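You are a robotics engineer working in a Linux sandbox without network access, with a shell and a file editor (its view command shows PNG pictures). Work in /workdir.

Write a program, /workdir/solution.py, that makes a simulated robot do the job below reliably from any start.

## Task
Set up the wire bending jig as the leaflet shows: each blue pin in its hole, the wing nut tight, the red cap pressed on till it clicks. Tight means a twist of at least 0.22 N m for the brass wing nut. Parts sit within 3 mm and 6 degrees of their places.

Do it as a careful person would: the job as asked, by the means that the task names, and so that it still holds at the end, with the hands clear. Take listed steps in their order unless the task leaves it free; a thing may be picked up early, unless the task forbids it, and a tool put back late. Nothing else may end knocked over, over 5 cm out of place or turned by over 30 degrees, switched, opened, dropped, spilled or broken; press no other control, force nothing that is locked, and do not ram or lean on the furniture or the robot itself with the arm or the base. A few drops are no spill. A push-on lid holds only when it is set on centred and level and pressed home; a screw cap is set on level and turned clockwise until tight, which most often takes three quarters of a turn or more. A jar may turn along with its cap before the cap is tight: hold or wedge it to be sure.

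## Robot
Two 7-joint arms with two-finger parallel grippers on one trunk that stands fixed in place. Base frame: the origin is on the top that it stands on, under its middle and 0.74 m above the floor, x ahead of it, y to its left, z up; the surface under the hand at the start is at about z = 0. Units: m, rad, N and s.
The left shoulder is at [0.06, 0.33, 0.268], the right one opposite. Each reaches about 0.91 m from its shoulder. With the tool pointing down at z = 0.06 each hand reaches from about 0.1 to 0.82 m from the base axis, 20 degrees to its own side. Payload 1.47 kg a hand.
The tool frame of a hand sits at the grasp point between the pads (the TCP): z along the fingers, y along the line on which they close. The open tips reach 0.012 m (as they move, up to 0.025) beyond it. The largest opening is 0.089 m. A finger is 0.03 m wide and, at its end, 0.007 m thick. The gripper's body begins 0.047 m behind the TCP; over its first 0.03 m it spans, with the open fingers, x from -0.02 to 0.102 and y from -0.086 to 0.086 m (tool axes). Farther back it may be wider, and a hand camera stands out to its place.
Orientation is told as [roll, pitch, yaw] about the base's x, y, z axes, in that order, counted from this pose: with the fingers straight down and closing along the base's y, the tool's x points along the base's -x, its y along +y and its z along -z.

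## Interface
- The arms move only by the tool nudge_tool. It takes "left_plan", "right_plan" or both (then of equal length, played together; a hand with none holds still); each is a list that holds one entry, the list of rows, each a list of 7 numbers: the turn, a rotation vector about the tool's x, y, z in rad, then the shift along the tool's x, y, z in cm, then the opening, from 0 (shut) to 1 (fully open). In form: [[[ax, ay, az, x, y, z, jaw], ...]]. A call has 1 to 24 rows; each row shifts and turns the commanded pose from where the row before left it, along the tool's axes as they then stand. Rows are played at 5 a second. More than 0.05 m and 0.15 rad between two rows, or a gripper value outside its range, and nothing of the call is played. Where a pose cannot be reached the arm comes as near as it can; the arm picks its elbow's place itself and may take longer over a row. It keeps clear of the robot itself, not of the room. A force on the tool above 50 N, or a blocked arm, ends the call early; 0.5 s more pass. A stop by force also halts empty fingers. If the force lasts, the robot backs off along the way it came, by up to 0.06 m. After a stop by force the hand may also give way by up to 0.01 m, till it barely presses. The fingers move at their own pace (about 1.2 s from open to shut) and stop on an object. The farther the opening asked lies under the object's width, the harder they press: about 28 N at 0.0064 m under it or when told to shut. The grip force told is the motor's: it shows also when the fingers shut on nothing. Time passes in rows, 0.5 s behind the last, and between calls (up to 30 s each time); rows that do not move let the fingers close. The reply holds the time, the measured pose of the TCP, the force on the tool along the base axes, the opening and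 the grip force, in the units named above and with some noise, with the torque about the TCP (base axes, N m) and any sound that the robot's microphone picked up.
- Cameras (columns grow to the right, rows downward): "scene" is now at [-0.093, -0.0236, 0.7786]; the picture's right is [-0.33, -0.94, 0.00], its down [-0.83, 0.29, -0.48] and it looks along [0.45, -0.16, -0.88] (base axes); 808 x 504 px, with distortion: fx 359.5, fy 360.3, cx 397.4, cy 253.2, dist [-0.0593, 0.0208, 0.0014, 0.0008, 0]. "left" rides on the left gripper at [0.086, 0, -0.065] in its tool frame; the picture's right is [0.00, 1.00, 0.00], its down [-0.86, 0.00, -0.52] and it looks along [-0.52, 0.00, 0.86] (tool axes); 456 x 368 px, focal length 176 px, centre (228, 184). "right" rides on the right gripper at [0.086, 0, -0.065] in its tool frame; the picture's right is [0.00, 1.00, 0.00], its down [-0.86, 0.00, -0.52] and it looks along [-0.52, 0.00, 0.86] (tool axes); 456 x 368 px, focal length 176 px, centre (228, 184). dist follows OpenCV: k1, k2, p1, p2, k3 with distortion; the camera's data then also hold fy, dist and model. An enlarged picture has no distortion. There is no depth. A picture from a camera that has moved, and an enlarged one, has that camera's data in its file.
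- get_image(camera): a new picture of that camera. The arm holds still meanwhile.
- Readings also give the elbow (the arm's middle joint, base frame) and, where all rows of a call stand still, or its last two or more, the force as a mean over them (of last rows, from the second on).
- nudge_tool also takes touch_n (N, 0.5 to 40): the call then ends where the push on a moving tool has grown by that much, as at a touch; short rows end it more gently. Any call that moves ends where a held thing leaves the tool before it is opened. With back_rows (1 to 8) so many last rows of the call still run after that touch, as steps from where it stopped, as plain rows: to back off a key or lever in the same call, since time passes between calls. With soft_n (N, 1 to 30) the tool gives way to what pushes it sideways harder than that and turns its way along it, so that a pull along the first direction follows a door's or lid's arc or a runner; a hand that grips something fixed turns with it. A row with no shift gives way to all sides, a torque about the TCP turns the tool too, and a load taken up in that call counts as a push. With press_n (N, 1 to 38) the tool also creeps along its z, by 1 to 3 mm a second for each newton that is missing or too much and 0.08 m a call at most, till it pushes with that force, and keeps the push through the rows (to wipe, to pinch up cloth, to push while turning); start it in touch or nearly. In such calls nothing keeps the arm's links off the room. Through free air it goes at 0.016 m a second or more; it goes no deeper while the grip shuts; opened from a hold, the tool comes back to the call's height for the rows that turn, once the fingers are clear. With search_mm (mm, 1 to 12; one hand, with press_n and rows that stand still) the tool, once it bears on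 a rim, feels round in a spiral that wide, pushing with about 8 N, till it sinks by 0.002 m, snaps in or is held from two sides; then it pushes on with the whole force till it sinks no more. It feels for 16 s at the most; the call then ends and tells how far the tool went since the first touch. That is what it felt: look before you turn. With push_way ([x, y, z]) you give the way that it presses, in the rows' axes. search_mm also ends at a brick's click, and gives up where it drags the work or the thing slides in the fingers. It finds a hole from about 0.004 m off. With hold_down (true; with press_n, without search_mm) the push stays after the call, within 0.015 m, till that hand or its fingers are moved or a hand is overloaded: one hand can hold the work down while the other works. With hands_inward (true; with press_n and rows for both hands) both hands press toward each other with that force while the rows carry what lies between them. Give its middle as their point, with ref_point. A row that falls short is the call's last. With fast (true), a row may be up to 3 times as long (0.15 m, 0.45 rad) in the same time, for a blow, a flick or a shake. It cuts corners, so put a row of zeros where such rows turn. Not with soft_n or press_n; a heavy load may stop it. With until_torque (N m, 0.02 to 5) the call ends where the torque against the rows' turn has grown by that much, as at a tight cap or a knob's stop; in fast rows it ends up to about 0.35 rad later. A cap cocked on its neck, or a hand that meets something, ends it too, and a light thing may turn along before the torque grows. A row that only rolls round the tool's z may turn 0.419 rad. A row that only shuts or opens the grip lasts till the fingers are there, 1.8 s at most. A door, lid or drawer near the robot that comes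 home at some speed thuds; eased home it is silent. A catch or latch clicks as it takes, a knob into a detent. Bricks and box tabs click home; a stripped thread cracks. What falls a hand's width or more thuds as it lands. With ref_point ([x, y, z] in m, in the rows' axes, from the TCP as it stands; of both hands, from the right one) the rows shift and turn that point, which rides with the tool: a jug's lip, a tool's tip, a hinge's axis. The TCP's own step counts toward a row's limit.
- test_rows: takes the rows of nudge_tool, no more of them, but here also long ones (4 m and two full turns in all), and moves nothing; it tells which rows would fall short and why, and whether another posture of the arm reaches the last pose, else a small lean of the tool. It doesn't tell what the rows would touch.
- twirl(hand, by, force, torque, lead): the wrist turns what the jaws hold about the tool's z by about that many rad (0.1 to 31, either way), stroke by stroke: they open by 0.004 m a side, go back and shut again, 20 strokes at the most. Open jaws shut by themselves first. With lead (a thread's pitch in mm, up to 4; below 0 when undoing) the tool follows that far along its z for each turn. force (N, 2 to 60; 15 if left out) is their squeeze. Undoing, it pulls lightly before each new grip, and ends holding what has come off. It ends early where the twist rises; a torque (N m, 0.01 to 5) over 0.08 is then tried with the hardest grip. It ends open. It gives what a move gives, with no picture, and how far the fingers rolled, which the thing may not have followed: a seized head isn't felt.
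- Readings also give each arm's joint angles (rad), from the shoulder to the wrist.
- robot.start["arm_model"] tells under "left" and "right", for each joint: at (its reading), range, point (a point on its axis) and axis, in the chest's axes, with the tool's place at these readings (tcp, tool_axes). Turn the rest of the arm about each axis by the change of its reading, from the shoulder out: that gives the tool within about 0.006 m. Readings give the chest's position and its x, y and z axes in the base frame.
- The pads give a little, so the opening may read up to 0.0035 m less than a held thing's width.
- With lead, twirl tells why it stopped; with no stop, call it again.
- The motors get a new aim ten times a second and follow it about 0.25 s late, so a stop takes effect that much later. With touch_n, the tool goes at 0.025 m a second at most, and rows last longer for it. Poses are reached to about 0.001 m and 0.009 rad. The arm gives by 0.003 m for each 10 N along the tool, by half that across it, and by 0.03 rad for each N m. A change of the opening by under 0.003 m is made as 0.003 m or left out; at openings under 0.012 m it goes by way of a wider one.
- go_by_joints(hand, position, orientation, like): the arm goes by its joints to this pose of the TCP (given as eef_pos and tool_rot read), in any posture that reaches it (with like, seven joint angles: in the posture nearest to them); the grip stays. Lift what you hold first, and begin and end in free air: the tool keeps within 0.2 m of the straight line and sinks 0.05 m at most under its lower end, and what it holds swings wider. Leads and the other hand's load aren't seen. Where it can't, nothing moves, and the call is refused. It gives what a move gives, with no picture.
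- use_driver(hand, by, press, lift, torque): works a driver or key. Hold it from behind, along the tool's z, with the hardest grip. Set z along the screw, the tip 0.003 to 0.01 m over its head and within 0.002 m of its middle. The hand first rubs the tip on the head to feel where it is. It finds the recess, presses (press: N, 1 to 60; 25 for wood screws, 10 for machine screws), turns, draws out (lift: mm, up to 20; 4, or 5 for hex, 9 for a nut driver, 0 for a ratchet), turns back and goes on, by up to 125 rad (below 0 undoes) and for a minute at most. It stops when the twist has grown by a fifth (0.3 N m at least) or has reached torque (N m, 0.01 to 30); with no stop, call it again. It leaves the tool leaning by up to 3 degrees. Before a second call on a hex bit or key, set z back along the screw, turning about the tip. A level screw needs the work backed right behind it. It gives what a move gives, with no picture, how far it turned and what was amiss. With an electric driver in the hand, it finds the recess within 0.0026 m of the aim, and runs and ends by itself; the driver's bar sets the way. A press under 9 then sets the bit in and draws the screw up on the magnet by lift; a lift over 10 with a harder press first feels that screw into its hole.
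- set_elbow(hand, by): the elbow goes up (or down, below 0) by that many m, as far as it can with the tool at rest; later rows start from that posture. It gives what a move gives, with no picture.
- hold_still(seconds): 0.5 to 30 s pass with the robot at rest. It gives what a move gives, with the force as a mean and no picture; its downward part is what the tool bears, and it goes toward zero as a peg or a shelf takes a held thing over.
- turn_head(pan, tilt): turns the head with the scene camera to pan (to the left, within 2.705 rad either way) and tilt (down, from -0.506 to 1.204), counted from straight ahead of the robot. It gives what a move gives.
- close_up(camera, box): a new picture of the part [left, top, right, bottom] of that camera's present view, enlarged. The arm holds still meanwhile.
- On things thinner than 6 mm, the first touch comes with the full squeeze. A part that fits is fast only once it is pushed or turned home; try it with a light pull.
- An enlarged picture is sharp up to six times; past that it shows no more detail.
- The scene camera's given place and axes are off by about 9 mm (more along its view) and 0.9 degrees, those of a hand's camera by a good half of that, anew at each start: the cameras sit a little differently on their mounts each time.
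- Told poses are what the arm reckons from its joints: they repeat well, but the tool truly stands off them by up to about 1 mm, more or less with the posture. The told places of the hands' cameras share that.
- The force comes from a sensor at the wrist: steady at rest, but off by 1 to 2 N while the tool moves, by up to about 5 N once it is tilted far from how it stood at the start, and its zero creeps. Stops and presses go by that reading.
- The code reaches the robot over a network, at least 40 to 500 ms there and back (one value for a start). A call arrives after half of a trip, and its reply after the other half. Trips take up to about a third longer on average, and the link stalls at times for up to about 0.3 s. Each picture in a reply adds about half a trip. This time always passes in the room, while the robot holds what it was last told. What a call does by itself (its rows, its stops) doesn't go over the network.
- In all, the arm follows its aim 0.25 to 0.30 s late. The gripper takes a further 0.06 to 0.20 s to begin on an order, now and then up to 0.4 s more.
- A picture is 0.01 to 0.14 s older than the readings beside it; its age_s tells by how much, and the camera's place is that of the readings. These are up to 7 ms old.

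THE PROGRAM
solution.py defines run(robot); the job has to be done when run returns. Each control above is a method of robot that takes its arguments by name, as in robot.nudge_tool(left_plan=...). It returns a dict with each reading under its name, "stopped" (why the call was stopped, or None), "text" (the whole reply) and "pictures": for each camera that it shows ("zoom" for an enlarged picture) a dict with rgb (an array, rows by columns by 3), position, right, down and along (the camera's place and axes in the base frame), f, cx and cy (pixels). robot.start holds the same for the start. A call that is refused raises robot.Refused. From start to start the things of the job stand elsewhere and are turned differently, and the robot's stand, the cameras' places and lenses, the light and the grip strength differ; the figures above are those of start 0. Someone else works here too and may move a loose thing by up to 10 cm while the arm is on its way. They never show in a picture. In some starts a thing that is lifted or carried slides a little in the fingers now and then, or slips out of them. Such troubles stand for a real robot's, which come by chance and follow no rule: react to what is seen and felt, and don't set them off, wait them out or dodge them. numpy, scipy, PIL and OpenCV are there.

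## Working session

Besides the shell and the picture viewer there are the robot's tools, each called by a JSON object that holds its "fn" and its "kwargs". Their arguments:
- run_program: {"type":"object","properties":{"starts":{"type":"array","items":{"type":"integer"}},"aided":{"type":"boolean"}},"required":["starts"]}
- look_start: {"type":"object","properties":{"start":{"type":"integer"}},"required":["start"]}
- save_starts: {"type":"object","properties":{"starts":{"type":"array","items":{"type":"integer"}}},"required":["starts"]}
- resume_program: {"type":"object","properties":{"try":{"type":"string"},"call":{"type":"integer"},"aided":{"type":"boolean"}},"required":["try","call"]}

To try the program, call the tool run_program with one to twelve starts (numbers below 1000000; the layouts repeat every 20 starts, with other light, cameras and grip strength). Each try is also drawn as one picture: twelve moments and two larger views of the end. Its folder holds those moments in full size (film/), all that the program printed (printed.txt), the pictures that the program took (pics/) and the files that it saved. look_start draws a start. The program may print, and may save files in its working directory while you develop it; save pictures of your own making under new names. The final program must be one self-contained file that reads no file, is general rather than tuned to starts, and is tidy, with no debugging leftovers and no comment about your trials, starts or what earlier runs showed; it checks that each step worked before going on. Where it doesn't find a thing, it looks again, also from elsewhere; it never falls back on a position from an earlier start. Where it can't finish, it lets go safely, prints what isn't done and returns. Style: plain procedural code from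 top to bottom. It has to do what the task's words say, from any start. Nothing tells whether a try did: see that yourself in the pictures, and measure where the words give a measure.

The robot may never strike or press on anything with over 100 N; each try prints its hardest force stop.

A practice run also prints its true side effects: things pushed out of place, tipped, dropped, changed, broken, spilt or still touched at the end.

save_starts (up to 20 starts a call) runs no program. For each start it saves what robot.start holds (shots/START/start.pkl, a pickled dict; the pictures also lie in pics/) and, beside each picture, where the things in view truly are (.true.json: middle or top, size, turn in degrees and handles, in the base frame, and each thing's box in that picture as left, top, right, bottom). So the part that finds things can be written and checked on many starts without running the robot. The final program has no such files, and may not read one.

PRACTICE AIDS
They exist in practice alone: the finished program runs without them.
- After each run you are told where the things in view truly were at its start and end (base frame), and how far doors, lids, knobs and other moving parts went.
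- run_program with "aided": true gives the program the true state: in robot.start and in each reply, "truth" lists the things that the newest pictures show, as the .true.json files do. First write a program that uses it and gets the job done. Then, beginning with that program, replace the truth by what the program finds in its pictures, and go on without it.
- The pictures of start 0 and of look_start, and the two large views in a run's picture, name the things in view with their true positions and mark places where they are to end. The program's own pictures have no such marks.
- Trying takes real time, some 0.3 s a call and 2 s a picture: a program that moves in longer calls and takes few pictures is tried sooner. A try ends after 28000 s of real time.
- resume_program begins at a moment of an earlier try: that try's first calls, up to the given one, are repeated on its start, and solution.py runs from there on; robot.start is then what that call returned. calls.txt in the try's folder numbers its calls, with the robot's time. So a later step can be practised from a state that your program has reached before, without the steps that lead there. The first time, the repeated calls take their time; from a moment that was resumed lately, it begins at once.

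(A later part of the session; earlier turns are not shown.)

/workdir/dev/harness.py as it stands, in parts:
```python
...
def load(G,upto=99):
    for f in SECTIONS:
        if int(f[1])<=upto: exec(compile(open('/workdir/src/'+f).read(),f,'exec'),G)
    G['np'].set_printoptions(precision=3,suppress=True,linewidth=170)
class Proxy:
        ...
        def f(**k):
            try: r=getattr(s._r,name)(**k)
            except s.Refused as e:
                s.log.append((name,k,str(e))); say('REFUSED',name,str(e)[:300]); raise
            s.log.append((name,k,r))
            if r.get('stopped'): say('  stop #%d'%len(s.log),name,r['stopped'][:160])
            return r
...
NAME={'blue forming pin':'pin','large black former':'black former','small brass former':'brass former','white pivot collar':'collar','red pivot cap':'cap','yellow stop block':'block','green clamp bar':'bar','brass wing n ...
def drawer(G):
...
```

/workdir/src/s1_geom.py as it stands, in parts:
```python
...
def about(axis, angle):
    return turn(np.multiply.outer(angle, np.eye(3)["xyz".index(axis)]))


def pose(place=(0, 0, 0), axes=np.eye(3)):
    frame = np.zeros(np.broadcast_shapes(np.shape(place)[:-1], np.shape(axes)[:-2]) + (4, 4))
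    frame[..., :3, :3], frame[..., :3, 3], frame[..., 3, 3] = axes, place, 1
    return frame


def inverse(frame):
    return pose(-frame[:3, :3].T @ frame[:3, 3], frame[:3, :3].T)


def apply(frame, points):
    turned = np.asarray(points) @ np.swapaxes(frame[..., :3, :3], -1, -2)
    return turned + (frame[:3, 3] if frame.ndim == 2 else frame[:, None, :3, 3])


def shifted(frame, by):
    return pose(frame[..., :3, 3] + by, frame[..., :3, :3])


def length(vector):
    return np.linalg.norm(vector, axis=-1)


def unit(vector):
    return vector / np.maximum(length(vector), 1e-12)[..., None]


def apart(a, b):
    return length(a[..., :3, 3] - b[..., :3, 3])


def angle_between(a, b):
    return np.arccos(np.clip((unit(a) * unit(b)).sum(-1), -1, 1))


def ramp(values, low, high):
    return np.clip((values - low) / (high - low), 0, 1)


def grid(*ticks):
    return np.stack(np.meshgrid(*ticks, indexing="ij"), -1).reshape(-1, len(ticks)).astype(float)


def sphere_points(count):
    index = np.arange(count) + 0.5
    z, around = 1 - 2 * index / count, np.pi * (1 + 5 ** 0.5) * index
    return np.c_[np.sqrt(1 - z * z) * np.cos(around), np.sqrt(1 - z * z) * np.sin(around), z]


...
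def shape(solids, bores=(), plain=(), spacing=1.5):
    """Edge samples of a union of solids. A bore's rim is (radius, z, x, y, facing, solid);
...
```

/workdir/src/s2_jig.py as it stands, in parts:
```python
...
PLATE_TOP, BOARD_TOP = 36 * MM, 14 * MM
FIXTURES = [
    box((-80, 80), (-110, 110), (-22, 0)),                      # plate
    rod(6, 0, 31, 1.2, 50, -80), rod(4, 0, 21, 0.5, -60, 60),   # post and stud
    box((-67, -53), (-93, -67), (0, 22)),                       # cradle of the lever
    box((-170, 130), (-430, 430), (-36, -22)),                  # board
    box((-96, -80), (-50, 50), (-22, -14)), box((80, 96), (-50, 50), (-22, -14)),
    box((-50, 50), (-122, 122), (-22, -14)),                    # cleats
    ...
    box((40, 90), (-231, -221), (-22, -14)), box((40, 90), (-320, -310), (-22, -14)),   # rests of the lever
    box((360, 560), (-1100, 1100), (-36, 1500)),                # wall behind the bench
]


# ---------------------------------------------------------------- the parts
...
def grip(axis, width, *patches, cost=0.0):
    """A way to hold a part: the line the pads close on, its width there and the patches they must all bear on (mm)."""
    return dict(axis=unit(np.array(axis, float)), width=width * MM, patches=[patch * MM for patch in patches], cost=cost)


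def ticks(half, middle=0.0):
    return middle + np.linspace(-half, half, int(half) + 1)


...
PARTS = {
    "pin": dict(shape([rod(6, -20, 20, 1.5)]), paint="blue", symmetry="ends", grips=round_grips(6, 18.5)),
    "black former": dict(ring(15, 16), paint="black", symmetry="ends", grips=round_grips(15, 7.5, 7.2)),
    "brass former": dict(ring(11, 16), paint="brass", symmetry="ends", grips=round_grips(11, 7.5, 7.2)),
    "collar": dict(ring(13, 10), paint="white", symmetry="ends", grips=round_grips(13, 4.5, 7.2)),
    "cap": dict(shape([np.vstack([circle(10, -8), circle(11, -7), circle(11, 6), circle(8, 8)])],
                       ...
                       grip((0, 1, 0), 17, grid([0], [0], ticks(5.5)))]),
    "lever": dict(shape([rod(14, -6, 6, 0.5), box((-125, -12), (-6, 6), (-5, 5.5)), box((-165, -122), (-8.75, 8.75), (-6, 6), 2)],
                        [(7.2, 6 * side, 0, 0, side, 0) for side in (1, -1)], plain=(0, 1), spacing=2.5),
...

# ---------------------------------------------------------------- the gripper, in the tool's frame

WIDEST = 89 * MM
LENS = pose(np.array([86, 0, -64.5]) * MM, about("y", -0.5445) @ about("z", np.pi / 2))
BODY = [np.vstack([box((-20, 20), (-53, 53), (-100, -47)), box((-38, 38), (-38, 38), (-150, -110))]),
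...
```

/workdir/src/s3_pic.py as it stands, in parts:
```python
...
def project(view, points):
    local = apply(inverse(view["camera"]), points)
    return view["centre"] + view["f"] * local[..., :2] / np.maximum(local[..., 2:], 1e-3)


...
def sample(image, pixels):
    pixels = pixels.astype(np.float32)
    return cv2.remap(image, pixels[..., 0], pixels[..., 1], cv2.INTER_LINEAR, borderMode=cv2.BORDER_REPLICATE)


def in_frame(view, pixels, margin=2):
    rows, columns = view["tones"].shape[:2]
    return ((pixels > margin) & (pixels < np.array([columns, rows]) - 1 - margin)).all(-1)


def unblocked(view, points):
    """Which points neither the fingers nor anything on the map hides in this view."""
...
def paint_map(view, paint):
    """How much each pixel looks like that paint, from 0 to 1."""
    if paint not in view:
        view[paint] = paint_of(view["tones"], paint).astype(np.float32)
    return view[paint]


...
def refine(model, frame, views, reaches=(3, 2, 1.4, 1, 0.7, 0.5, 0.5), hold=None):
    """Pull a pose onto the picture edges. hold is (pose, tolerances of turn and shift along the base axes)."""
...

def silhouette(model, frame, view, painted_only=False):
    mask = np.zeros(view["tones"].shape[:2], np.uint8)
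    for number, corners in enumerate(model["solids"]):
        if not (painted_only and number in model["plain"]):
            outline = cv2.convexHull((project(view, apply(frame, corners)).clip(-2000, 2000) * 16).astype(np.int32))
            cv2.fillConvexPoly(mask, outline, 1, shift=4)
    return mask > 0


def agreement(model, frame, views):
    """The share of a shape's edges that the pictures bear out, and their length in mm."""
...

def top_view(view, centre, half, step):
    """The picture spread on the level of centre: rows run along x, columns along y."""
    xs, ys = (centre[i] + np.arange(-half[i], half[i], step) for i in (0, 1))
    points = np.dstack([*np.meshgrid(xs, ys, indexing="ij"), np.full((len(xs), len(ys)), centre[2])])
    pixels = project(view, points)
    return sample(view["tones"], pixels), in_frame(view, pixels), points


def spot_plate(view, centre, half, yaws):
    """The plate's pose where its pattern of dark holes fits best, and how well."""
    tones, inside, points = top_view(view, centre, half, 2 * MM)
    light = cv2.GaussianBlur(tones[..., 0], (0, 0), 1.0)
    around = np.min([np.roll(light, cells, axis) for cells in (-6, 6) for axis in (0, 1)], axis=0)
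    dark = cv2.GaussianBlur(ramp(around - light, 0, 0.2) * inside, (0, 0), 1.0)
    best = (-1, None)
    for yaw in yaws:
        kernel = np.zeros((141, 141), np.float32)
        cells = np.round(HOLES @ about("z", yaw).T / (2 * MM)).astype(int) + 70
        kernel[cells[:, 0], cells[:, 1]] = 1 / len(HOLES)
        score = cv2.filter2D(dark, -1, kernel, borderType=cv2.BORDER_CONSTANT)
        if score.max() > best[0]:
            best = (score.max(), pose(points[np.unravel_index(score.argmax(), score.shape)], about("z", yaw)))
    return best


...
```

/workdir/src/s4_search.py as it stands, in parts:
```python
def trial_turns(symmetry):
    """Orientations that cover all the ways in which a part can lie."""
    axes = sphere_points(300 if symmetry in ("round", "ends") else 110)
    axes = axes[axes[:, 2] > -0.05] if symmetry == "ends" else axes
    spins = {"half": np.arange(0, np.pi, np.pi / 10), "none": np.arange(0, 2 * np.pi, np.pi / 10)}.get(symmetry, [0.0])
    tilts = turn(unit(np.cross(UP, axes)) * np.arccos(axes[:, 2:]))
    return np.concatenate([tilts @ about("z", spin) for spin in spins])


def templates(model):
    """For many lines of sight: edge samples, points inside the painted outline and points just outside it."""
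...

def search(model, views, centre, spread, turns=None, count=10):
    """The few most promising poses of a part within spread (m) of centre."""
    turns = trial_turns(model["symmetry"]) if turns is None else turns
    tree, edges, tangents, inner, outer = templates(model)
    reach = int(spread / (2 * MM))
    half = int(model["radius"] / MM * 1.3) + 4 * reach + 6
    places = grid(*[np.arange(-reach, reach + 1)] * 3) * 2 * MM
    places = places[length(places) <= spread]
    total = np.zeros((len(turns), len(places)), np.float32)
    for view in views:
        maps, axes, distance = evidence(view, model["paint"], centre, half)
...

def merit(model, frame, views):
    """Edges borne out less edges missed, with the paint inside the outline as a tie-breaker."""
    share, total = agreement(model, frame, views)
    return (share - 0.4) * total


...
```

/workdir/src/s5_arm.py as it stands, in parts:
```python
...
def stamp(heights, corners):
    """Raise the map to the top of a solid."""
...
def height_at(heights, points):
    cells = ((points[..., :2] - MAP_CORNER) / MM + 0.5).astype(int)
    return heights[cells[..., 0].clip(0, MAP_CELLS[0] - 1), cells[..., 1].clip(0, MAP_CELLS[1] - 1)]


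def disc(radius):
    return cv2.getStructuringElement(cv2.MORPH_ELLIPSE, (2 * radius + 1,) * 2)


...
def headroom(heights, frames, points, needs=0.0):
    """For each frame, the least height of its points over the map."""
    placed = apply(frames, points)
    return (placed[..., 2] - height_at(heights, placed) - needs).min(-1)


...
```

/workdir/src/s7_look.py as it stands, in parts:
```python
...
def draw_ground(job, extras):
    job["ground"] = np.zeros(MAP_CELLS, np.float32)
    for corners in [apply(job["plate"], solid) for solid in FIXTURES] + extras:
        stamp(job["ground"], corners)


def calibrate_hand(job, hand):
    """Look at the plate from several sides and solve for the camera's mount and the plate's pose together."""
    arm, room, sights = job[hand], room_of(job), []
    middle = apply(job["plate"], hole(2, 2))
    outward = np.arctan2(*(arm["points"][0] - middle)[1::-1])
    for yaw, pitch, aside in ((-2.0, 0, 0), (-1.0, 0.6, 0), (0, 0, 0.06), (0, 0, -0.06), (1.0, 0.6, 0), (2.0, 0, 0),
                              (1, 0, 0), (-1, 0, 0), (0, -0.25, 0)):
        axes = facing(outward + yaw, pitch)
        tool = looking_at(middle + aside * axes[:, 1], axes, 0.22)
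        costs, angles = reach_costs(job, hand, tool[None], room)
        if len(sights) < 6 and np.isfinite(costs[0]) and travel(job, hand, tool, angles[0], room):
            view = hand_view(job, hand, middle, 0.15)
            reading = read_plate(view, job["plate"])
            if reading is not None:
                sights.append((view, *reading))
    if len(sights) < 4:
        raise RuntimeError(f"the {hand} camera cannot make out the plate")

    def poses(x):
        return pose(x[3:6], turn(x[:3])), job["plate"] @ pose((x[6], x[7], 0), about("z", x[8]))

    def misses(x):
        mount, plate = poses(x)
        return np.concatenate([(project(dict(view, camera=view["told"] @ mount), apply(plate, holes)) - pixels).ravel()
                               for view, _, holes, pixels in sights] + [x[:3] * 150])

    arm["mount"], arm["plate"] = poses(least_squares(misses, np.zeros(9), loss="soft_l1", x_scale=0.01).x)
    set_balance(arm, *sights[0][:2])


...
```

View /workdir/pics/t.png

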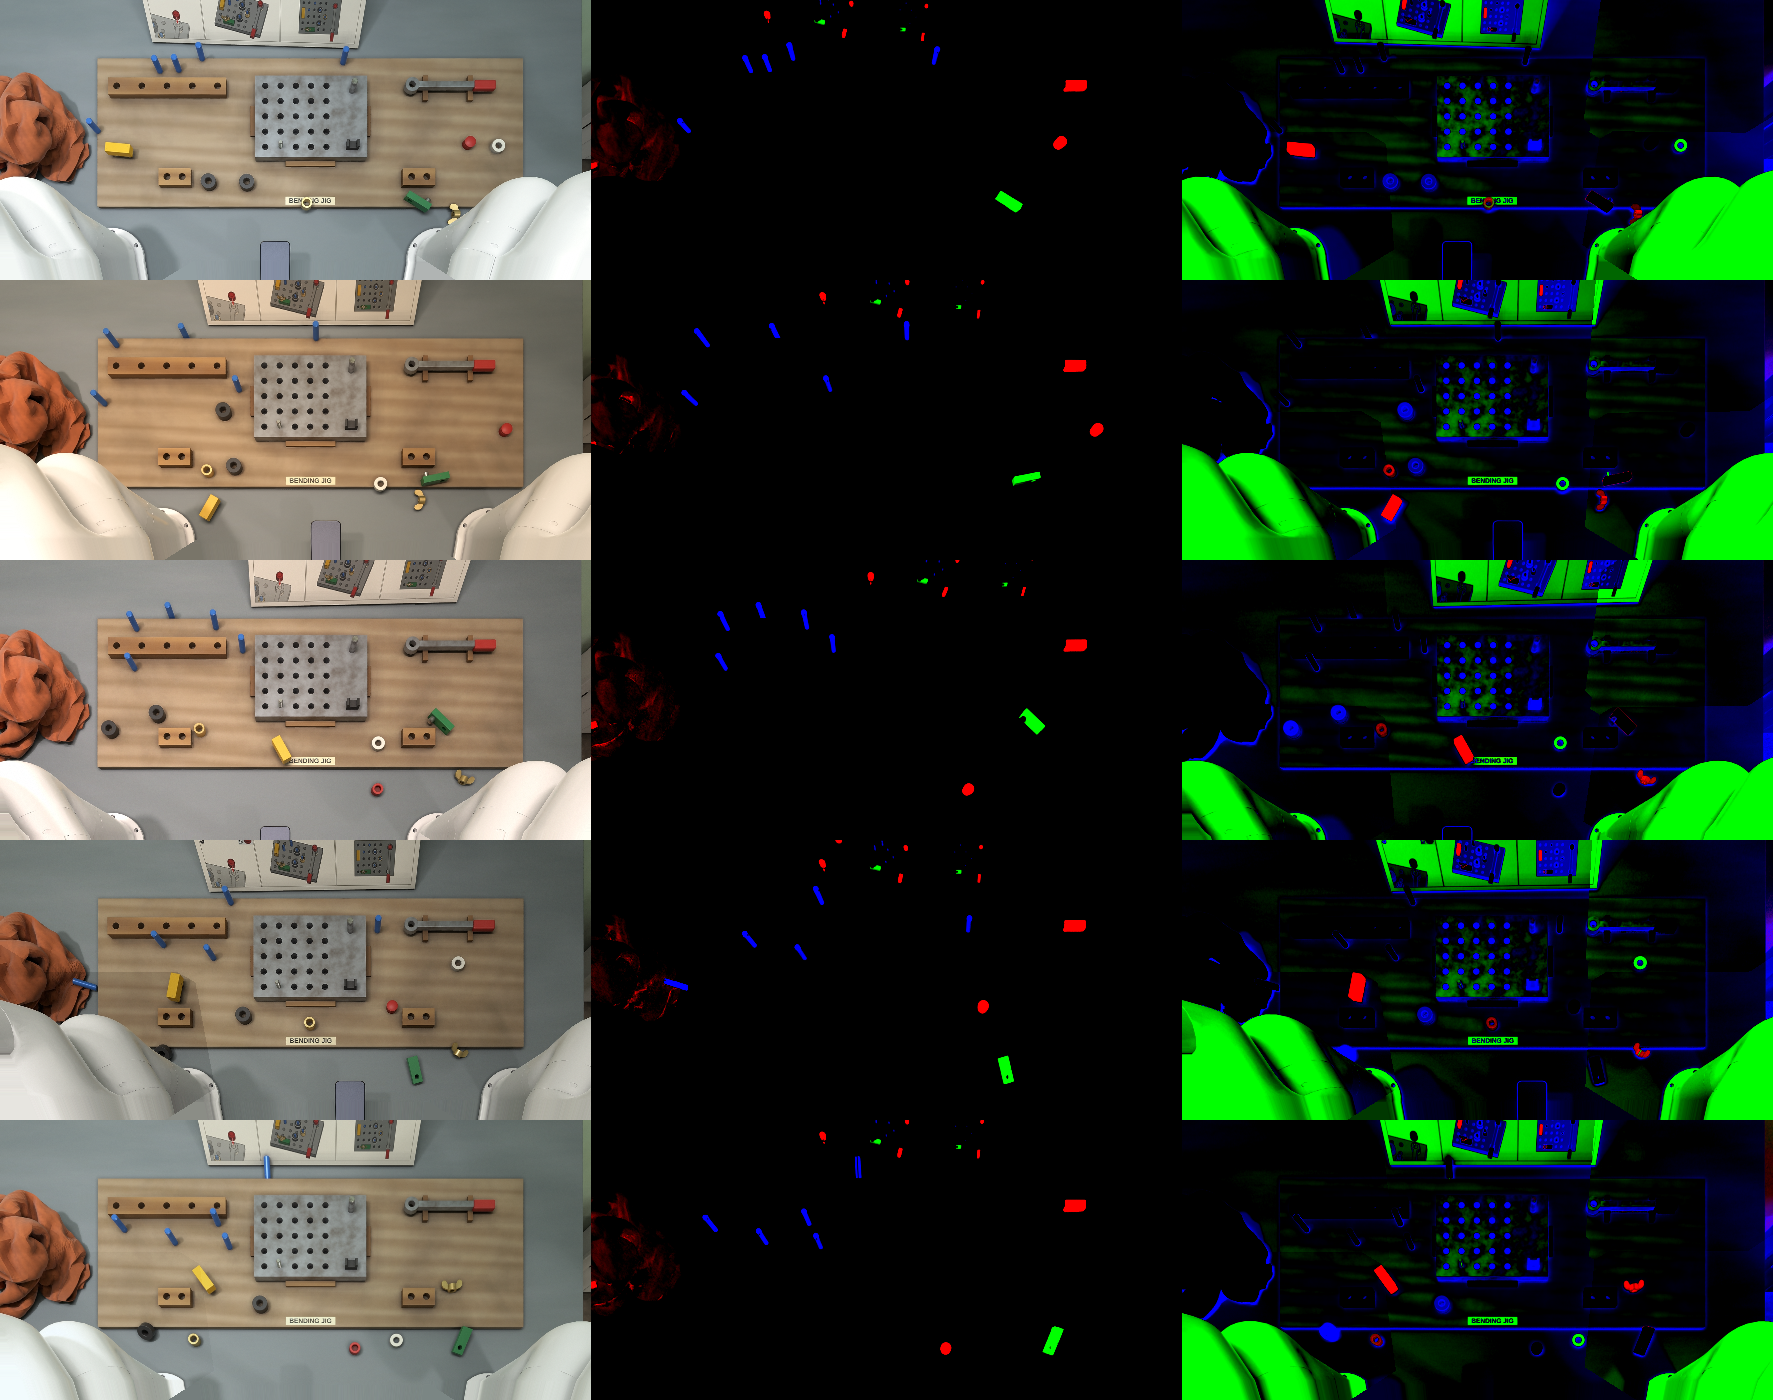

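```bash
cd /workdir && python - <<'EOF'
s=open('src/s2_jig.py').read()
s=s.replace('''    box((-80, 80), (-110, 110), (-22, 0)),                      # plate
''','''    box((-80, 80), (-110, 110), (-22, 0)),                      # plate
    box((-170, 130), (-430, 430), (-36, -22)),                  # board
''').replace('''    box((-67, -53), (-93, -67), (0, 22)),                       # cradle of the lever
    box((-170, 130), (-430, 430), (-36, -22)),                  # board
''','''    box((-67, -53), (-93, -67), (0, 22)),                       # cradle of the lever
''')
s=s.replace('''wall behind the bench
]
''','''wall behind the bench
]
LEAFLET = shape([box((0, 4), (-210, 210), (0, 302))], spacing=5)
''')
old=s[s.index('    "lever": dict'):s.index('}\n\n\n# ---------------------------------------------------------------- the gripper')]
new='''    "lever": dict(shape([rod(14, -6, 6, 0.5, 143.5), box((18.5, 131.5), (-6, 6), (-5, 5.5)), box((-21.5, 21.5), (-8.75, 8.75), (-6, 6), 2)],
                        [(7.2, 6 * side, 143.5, 0, side, 0) for side in (1, -1)], plain=(0, 1), spacing=2.5),
                  paint="red", symmetry="flat", grips=[grip((0, 1, 0), 12, *[grid([x], [0], ticks(5)) for x in (77, 93)])]),
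'''
s=s.replace(old,new)
open('src/s2_jig.py','w').write(s)
s=open('src/s4_search.py').read()
s=s.replace('''    axes = sphere_points(300 if''','''    if symmetry == "flat":
        return np.concatenate([about("z", np.radians(np.arange(0, 360, 2))) @ about("y", pitch) for pitch in (0, -0.1, 0.1)])
    axes = sphere_points(300 if''')
old=s[s.index('def merit'):]
new='''def likeness(model, frame, views):
    """From 0 to 1: how well the pictures bear out a part's edges, the paint within its outline and the lack of it without."""
    tree, _, _, inner, outer = templates(model)
    contrasts = []
    for view in views:
        nearest = tree.query(unit(apply(inverse(frame), view["camera"][:3, 3])))[1]
        inside, outside = apply(frame, inner[nearest]), apply(frame, outer[nearest])
        seen = in_frame(view, project(view, inside)) & unblocked(view, (inside + outside) / 2)
        painted = sample(paint_map(view, model["paint"]), project(view, np.array([inside, outside])))
        contrasts += list((painted[0] - painted[1])[seen])
    return agreement(model, frame, views)[0] * (0.5 + 0.5 * np.sum(contrasts) / max(len(contrasts), 6))


def locate(model, views, centre, spread, floor=None):
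    """The pose of a part near centre that fits the views best, and its likeness. With a floor map, one view will do."""
    def polish(frame, reaches):
        if floor is None:
            return refine(model, frame, views, reaches)
        for reach in reaches:
            frame = settle(model, frame, views[0], floor)
            frame = refine(model, frame, views, [reach], hold=(frame, [9, 9, 9, 9, 9, MM]))
        return frame

    def merit(frame):
        return likeness(model, frame, views) * agreement(model, frame, views)[1] ** 0.3

    frames = sorted((polish(frame, (4, 3, 2, 1.4, 1)) for frame in search(model, views, centre, spread)), key=merit)
    best = max((polish(frame, (2, 1.4, 1, 0.7, 0.5)) for frame in frames[-3:]), key=merit)
    return best, likeness(model, best, views)


def settle(model, frame, view, floor):
    """Slide a pose along the line of sight until the part lies on the floor map."""
    frames = shifted(frame, np.arange(50, -80, -1)[:, None] * MM * unit(frame[:3, 3] - view["camera"][:3, 3]))
    return frames[np.argmax(headroom(floor, frames, model["corners"]) > -0.5 * MM)]
'''
s=s.replace(old,new).replace('def search(model, views, centre, spread, turns=None, count=10)','def search(model, views, centre, spread, count=10)').replace('turns = trial_turns(model["symmetry"]) if turns is None else turns','turns = trial_turns(model["symmetry"])')
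open('src/s4_search.py','w').write(s)

s=open('src/s3_pic.py').read()
old=s[s.index('def top_view'):s.index('def spot_plate')]
s=s.replace(old,'''def top_view(view, image, centre, half):
    """A map of the view spread on the level of centre, 2 mm to the cell (rows run along x), and the cells' places."""
    xs, ys = (centre[i] + np.arange(-half[i], half[i], 2 * MM) for i in (0, 1))
    points = np.dstack([*np.meshgrid(xs, ys, indexing="ij"), np.full((len(xs), len(ys)), centre[2])])
    pixels = project(view, points)
    return sample(image, pixels) * in_frame(view, pixels), points


''').replace('''    tones, inside, points = top_view(view, centre, half, 2 * MM)
    light = cv2.GaussianBlur(tones[..., 0], (0, 0), 1.0)
''','''    light, points = top_view(view, view["tones"][..., 0], centre, half)
    light = cv2.GaussianBlur(light, (0, 0), 1.0)
''').replace('ramp(around - light, 0, 0.2) * inside','ramp(around - light, 0, 0.2)')
open('src/s3_pic.py','w').write(s)

s=open('src/s7_look.py').read()
s=s.replace('''def calibrate_hand''','''def find_leaflet(job):
    """The room that the leaflet and its prop take up, by the bright outline of the sheet."""
    view = scene_view(job, apply(job["plate"], [0.25, 0, 0.1]), 0.4)
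    places = grid(np.arange(0.12, 0.24, 3 * MM), np.arange(-0.24, 0.24, 4 * MM), np.radians(np.arange(-6, 7, 2)))
    frames = job["plate"] @ pose(places * [1, 1, 0] + (3 * MM - PLATE_TOP) * UP, about("z", places[:, 2]) @ about("y", 0.515))
    outlines = [np.vstack([grid([0], np.arange(-180, 181, 40), [-out, 302 + out]), grid([0], [-210 - out, 210 + out], np.arange(20, 300, 40))])
                for out in (-2, 2)]
    inside, outside = (sample(view["tones"][..., 0], project(view, apply(frames, outline * MM))) for outline in outlines)
    rough = frames[(inside - outside).clip(0, 0.3).mean(1).argmax()]
    sheet = refine(LEAFLET, rough, [view], (4, 3, 2, 2), hold=(rough, [0.01, 0.005, 0.03, 0.01, 0.01, MM]))
    corners = apply(sheet, LEAFLET["corners"])
    return np.vstack([corners, corners * [1, 1, 0] + [0.06, 0, 0]])


def find_cloth(job):
    """The room that the shirt beside the board takes up: a heap over its orange outline."""
    middle = apply(job["plate"], [-0.03, 0.6, -0.03])
    view = scene_view(job, middle, 0.3)
    orange, points = top_view(view, paint_map(view, "orange"), middle, (0.22, 0.165))
    outline = points[cv2.erode(orange, disc(2)) > 0.5]
    ...


def calibrate_hand''') if False else s
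open('src/s7_look.py','w').write(s)
EOF
cat > src/s8_survey.py <<'EOF'


# ---------------------------------------------------------------- finding the parts

def seeds_of(job, kind, views):
    """Spots of a part's paint on the bench that no known part accounts for, the plainest first, each with its view."""
    seeds, middle = [], job["plate"][:3, 3] * [1, 1, 0] + [-0.04, 0, 0.022]
    for view in views:
        paint = paint_map(view, PARTS[kind]["paint"]).copy()
        for part in job["parts"]:
            if part["frame"] is not None:
                paint[cv2.dilate(silhouette(PARTS[part["kind"]], part["frame"], view), disc(2)) > 0] = 0
        paint, points = top_view(view, paint, middle, (0.34, 0.72))
        score = cv2.GaussianBlur(paint, (0, 0), 4) - cv2.GaussianBlur(paint, (0, 0), 9)
        peaks = (score == cv2.dilate(score, disc(6))) & (score > 0.03)
        for point, value in zip(points[peaks], score[peaks]):
            off_middle = np.abs(project(view, point) / view["tones"].shape[1::-1] - 0.5).max()
            if height_at(job["ground"], point) < 0.07 and all(length(point - place) > 0.012 for what, place in job["mirages"] if what == kind):
                seeds.append((value * ramp(off_middle, 0.52, 0.4), point, view))
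    seeds.sort(key=lambda seed: -seed[0])
    return [seed[1:] for k, seed in enumerate(seeds) if all(length(seed[1] - other[1]) > 0.014 for other in seeds[:k])]


def spot_parts(job, views):
    """Give a rough pose to each part that has none and shows in one of the views."""
    finds = []
    for kind, model in PARTS.items():
        missing = [part for part in job["parts"] if part["kind"] == kind and part["frame"] is None]
        for point, view in seeds_of(job, kind, views)[:len(missing) + 4] if missing else []:
            if all(part["frame"] is not None for part in missing):
                break
            frame, fit = locate(model, [view], point, 0.012, job["floor"])
            finds.append((fit, kind, frame))
            if fit > SURE:
                adopt(job, kind, frame)
    for fit, kind, frame in sorted(finds, key=lambda find: -find[0]):
        if fit > DOUBTFUL:
            adopt(job, kind, frame)


def adopt(job, kind, frame):
    """Note a find as a missing part of its kind, unless a known part is in that place."""
    if all(part["frame"] is None or apart(part["frame"], frame) > 0.011 for part in job["parts"]):
        for part in [part for part in job["parts"] if part["kind"] == kind and part["frame"] is None][:1]:
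            part["frame"] = frame
SURE,DOUBTFUL=0.7,0.25
EOF
sed -i 's/^    return mask > 0$/    return mask/' src/s3_pic.py
python - <<'EOF'
s=open('/workdir/src/s3_pic.py').read()
s=s.replace('''def silhouette(model, frame, view, painted_only=False):''','''def silhouette(model, frame, view):''').replace('''    for number, corners in enumerate(model["solids"]):
        if not (painted_only and number in model["plain"]):
            outline = cv2.convexHull((project(view, apply(frame, corners)).clip(-2000, 2000) * 16).astype(np.int32))
            cv2.fillConvexPoly(mask, outline, 1, shift=4)
''','''    for corners in model["solids"]:
        outline = cv2.convexHull((project(view, apply(frame, corners)).clip(-2000, 2000) * 16).astype(np.int32))
        cv2.fillConvexPoly(mask, outline, 1, shift=4)
''')
open('/workdir/src/s3_pic.py','w').write(s)
s=open('/workdir/src/s7_look.py').read()
s=s.replace('''def calibrate_hand''','''def find_leaflet(job):
    """The room that the leaflet and its prop take up, by the bright outline of the sheet."""
    view = scene_view(job, apply(job["plate"], [0.25, 0, 0.1]), 0.4)
    places = grid(np.arange(0.12, 0.24, 3 * MM), np.arange(-0.24, 0.24, 4 * MM), np.radians(np.arange(-6, 7, 2)))
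    frames = job["plate"] @ pose(places * [1, 1, 0] + (3 * MM - PLATE_TOP) * UP, about("z", places[:, 2]) @ about("y", 0.515))
    outlines = [np.vstack([grid([0], np.arange(-180, 181, 40), [-out, 302 + out]), grid([0], [-210 - out, 210 + out], np.arange(20, 300, 40))])
                for out in (-2, 2)]
    inside, outside = (sample(view["tones"][..., 0], project(view, apply(frames, outline * MM))) for outline in outlines)
    rough = frames[(inside - outside).clip(0, 0.3).mean(1).argmax()]
    sheet = refine(LEAFLET, rough, [view], (4, 3, 2, 2), hold=(rough, [0.01, 0.005, 0.03, 0.01, 0.01, MM]))
    corners = apply(sheet, LEAFLET["corners"])
    return np.vstack([corners, corners * [1, 1, 0] + [0.06, 0, 0]])


def calibrate_hand''')
open('/workdir/src/s7_look.py','w').write(s)
EOF
cat > dev/off.py <<'EOF'
import sys,glob; sys.path.insert(0,'/workdir/dev')
from harness import *
load(globals())
draw=drawer(globals())
KINDS=['block','bar','nut']+['pin']*5+['black former']*2+['brass former','collar','lever','cap']
def offline(s):
    global scene_view
    job,views,truth,_=pickle.load(open(f'/workdir/data/s{s}.pkl','rb'))
    scene_view=lambda *a:views[6]
    draw_ground(job,[find_leaflet(job)])
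    job['floor']=np.zeros(MAP_CELLS,np.float32)
    for c in FIXTURES[:2]: stamp(job['floor'],apply(job['plate'],c))
    job['floor']=cv2.erode(job['floor'],disc(2))
    job['parts']=[dict(kind=k,frame=None) for k in KINDS]; job['mirages']=[]
    return job,[dict(v,heights=job['ground']) for v in views[:6]],[t for t in truth if t['name'] in NAME]
def centre_of(p):
    c=apply(p['frame'],PARTS[p['kind']]['corners']); return (c.min(0)+c.max(0))/2
def tilt_of(F): return np.degrees(angle_between(F[:3,2],UP))
EOF
cat > dev/t7.py <<'EOF'
exec(open('/workdir/dev/off.py').read())
_loc=locate; fits=[]
def locate(*a):
    r=_loc(*a); fits.append(r); return r
for s in sys.argv[1:]:
    job,views,truth=offline(s); t=time.time(); fits.clear()
    spot_parts(job,views)
    out=[]
    for p in job['parts']:
        if p['frame'] is None: out.append(p['kind']+':NONE'); continue
        ts=[t for t in truth if NAME[t['name']]==p['kind']]
        T=min(ts,key=lambda t:length(t['centre']-centre_of(p))) if ts else None
        q=[f[1] for f in fits if f[0] is p['frame']][0]
        if T is None: out.append('%s? q%.2f'%(p['kind'],q)); continue
        e=length(T['centre']-centre_of(p))/MM; tl=tilt_of(p['frame']); tt=T.get('tilt',0)
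        if PARTS[p['kind']]['symmetry']=='ends': tl=min(tl,180-tl); tt=min(tt,180-tt)
        if e>5 or abs(tl-tt)>12 or q<0.55: out.append('%s e%.0f t%.0f/%.0f q%.2f'%(p['kind'],e,tl,tt,q))
    rej=[round(f[1],2) for f in fits if not any(f[0] is p['frame'] for p in job['parts'])]
    print(s,'%.0fs'%(time.time()-t),out,'rej',len(rej),sorted(rej)[-3:],flush=True)
    pickle.dump(job['parts'],open(f'data/p{s}.pkl','wb'))
EOF
export OMP_NUM_THREADS=1; (python dev/t7.py 20 21 22 23 24 25 26 27 28 29 > /tmp/a.txt 2>&1 &  python dev/t7.py 30 31 32 33 34 35 36 37 38 39 >/tmp/b.txt 2>&1; wait); cat /tmp/a.txt /tmp/b.txt | sed 's/np.float64//g'
```

```text
Traceback (most recent call last):
  File "/workdir/dev/t7.py", line 6, in <module>
    job,views,truth=offline(s); t=time.time(); fits.clear()
                    ~~~~~~~^^^
  File "<string>", line 10, in offline
  File "s7_look.py", line 80, in find_leaflet
  File "s7_look.py", line 80, in <genexpr>
  File "s3_pic.py", line 32, in sample
cv2.error: OpenCV(4.12.0) /io/opencv/modules/imgproc/src/imgwarp.cpp:1713: error: (-215:Assertion failed) dst.cols < SHRT_MAX && dst.rows < SHRT_MAX && src.cols < SHRT_MAX && src.rows < SHRT_MAX in function 'remap'

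Traceback (most recent call last):
  File "/workdir/dev/t7.py", line 6, in <module>
    job,views,truth=offline(s); t=time.time(); fits.clear()
                    ~~~~~~~^^^
  File "<string>", line 10, in offline
  File "s7_look.py", line 80, in find_leaflet
  File "s7_look.py", line 80, in <genexpr>
  File "s3_pic.py", line 32, in sample
cv2.error: OpenCV(4.12.0) /io/opencv/modules/imgproc/src/imgwarp.cpp:1713: error: (-215:Assertion failed) dst.cols < SHRT_MAX && dst.rows < SHRT_MAX && src.cols < SHRT_MAX && src.rows < SHRT_MAX in function 'remap'
```

```bash
cd /workdir && sed -i 's/np.arange(-0.24, 0.24, 4 \* MM), np.radians(np.arange(-6, 7, 2))/np.arange(-0.22, 0.22, 4 * MM), np.radians(np.arange(-6, 7, 2))/' src/s7_look.py; cat > dev/both.sh <<'EOF'
export OMP_NUM_THREADS=1
(python $1 20 21 22 23 24 25 26 27 28 29 > /tmp/a.txt 2>&1 &  python $1 30 31 32 33 34 35 36 37 38 39 >/tmp/b.txt 2>&1; wait); cat /tmp/a.txt /tmp/b.txt | sed 's/np.float64//g'
EOF
sh dev/both.sh dev/t7.py
```

```text
20 8s ['pin e5 t21/0 q0.55', 'pin e1 t2/0 q0.48', 'pin e1 t1/0 q0.46', 'pin e13 t72/0 q0.46', 'black former e1 t2/0 q0.53', 'brass former e1 t1/0 q0.50', 'collar e1 t1/0 q0.53', 'lever e7 t1/0 q0.73'] rej 17 [(0.38), (0.44), (0.49)]
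21 7s ['bar e5 t91/90 q0.83', 'nut e1 t92/90 q0.44', 'pin e18 t1/0 q0.68', 'pin e18 t1/0 q0.66', 'pin e1 t1/0 q0.55', 'black former e2 t3/0 q0.51', 'black former e2 t2/0 q0.51', 'brass former e0 t1/0 q0.45', 'collar e1 t1/0 q0.52', 'lever e7 t1/0 q0.77'] rej 15 [(0.4), (0.44), (0.44)]
22 8s ['nut e1 t93/90 q0.49', 'pin e18 t2/0 q0.60', 'pin e1 t1/0 q0.54', 'pin e0 t2/0 q0.47', 'black former e1 t1/0 q0.48', 'collar e1 t1/0 q0.54', 'lever e7 t2/0 q0.71'] rej 16 [(0.43), (0.45), (0.59)]
23 11s ['pin e20 t1/0 q0.70', 'pin e24 t76/0 q0.51', 'brass former e1 t2/0 q0.48', 'collar e323 t85/0 q0.64', 'lever e7 t1/0 q0.69'] rej 23 [(0.45), (0.46), (0.48)]
24 8s ['block e11 t35/0 q0.62', 'pin e22 t87/0 q0.61', 'pin e22 t85/0 q0.55', 'pin:NONE', 'black former e1 t89/90 q0.49', 'black former e2 t2/0 q0.48', 'brass former e1 t1/0 q0.53', 'lever e6 t1/0 q0.73'] rej 19 [(0.44), (0.62), (0.74)]
25 7s ['bar e5 t88/90 q0.80', 'pin e23 t79/0 q0.56', 'brass former e0 t3/0 q0.49', 'collar e346 t81/0 q0.49', 'lever e7 t1/0 q0.73', 'cap e1 t1/180 q0.84'] rej 17 [(0.39), (0.41), (0.44)]
26 8s ['bar e5 t15/15 q0.73', 'pin e19 t0/0 q0.73', 'black former e1 t2/0 q0.47', 'brass former e1 t2/0 q0.54', 'collar e1 t1/0 q0.52', 'lever e6 t1/0 q0.72'] rej 17 [(0.43), (0.44), (0.67)]
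27 11s ['pin e9 t26/0 q0.75', 'pin e19 t4/0 q0.59', 'pin e12 t71/0 q0.57', 'pin e1 t1/0 q0.47', 'brass former e1 t2/0 q0.51', 'collar e331 t84/0 q0.64', 'lever e6 t6/0 q0.60'] rej 20 [(0.41), (0.5), (0.57)]
28 11s ['block e14 t3/90 q0.62', 'bar e6 t17/15 q0.85', 'pin e9 t16/64 q0.71', 'pin e20 t2/0 q0.57', 'pin:NONE', 'black former e2 t2/0 q0.53', 'black former e1 t2/0 q0.50', 'brass former e1 t1/0 q0.55', 'collar e1 t1/0 q0.53', 'lever e5 t6/0 q0.59'] rej 21 [(0.37), (0.39), (0.62)]
29 10s ['bar e8 t32/36 q0.65', 'nut e2 t93/90 q0.54', 'pin e19 t2/0 q0.68', 'pin e0 t1/0 q0.52', 'pin e0 t1/0 q0.51', 'pin:NONE', 'black former e219 t61/0 q0.44', 'brass former e1 t2/0 q0.48', 'collar e247 t84/0 q0.56', 'lever e7 t1/0 q0.69'] rej 21 [(0.44), (0.48), (0.65)]
30 9s ['block e11 t31/0 q0.63', 'bar e6 t12/15 q0.90', 'brass former e0 t2/0 q0.46', 'collar e294 t85/0 q0.61', 'lever e7 t1/0 q0.76'] rej 18 [(0.41), (0.5), (0.62)]
31 8s ['bar e5 t15/15 q0.89', 'pin e23 t79/0 q0.56', 'black former e1 t3/0 q0.55', 'brass former e1 t1/0 q0.46', 'lever e7 t1/0 q0.76'] rej 16 [(0.42), (0.44), (0.57)]
32 7s ['bar e6 t17/15 q0.75', 'nut e3 t85/81 q0.55', 'pin e20 t1/0 q0.74', 'pin e17 t87/0 q0.67', 'pin e1 t1/0 q0.51', 'brass former e196 t58/0 q0.54', 'collar e1 t1/0 q0.54', 'lever e6 t1/0 q0.75'] rej 16 [(0.44), (0.51), (0.52)]
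33 11s ['nut e2 t92/90 q0.52', 'pin e22 t85/0 q0.60', 'pin e1 t1/0 q0.50', 'black former e1 t1/0 q0.51', 'brass former e1 t2/0 q0.49', 'collar e1 t1/0 q0.53', 'lever e7 t1/0 q0.70'] rej 24 [(0.44), (0.64), (0.67)]
34 7s ['bar e6 t10/15 q0.93', 'pin e23 t79/0 q0.58', 'pin e1 t1/0 q0.54', 'pin e2 t1/0 q0.51', 'black former e2 t2/0 q0.52', 'black former e223 t65/0 q0.43', 'brass former e282 t65/0 q0.51', 'collar e193 t87/0 q0.62', 'lever e8 t2/0 q0.76'] rej 16 [(0.42), (0.47), (0.55)]
35 7s ['nut e2 t91/90 q0.45', 'pin e19 t1/0 q0.69', 'pin e1 t1/0 q0.54', 'pin e1 t1/0 q0.52', 'brass former e1 t1/0 q0.51', 'collar e1 t1/0 q0.50', 'lever e7 t1/0 q0.75', 'cap e3 t19/0 q0.80'] rej 14 [(0.39), (0.39), (0.44)]
36 8s ['bar e11 t30/15 q0.65', 'pin e22 t83/0 q0.63', 'pin e0 t1/0 q0.54', 'pin e11 t72/0 q0.53', 'black former e1 t1/0 q0.48', 'collar e1 t0/0 q0.54', 'lever e7 t1/0 q0.73'] rej 17 [(0.39), (0.4), (0.49)]
37 11s ['bar e7 t19/15 q0.85', 'pin e4 t12/0 q0.63', 'pin e1 t1/0 q0.51', 'pin e1 t2/0 q0.48', 'black former e1 t45/45 q0.50', 'brass former e0 t2/0 q0.48', 'collar e7 t43/0 q0.50', 'lever e7 t0/0 q0.69', 'cap e1 t1/180 q0.87'] rej 22 [(0.43), (0.44), (0.55)]
38 7s ['bar e6 t14/15 q0.93', 'nut e2 t88/90 q0.52', 'pin e7 t25/0 q0.70', 'pin e19 t2/0 q0.67', 'black former e0 t30/31 q0.45', 'brass former e215 t62/0 q0.49', 'collar e379 t85/0 q0.59', 'lever e7 t1/0 q0.73'] rej 15 [(0.49), (0.56), (0.6)]
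39 8s ['bar e11 t163/15 q0.69', 'pin e16 t87/0 q0.57', 'pin e1 t2/0 q0.50', 'pin e0 t1/0 q0.48', 'black former e1 t36/37 q0.54', 'black former e1 t1/0 q0.54', 'brass former e1 t2/0 q0.48', 'collar e1 t1/0 q0.52', 'lever e7 t1/0 q0.71'] rej 18 [(0.4), (0.41), (0.68)]
```

```bash
cd /workdir && cat > dev/t8.py <<'EOF'
exec(open('/workdir/dev/off.py').read())
ims=[]
for s in sys.argv[1:]:
    job,views,truth=offline(s); parts=pickle.load(open(f'data/p{s}.pkl','rb')); row=[]
    for p in parts:
        if p['frame'] is None or p['kind']=='lever': row.append(np.zeros((140,140,3),np.uint8)); continue
        m=PARTS[p['kind']]
        v=min(views,key=lambda v:np.abs(project(v,p['frame'][:3,3])/[404,253]-1).max())
        c=project(v,p['frame'][:3,3])*1.5
        im=draw(m,p['frame'],v,1.5)
        im=cv2.getRectSubPix(im,(140,140),tuple(map(float,c)))
        cv2.putText(im,'%.2f %.2f'%(agreement(m,p['frame'],[v])[0],likeness(m,p['frame'],[v])),(2,12),0,0.45,(255,255,0))
        row.append(im)
    ims.append(np.hstack(row[:12]+row[13:]))
cv2.imwrite('pics/t.png',np.vstack(ims)[...,::-1])
EOF
python dev/t8.py 20 23 24 28 29 34
```

```text
(no output)
```

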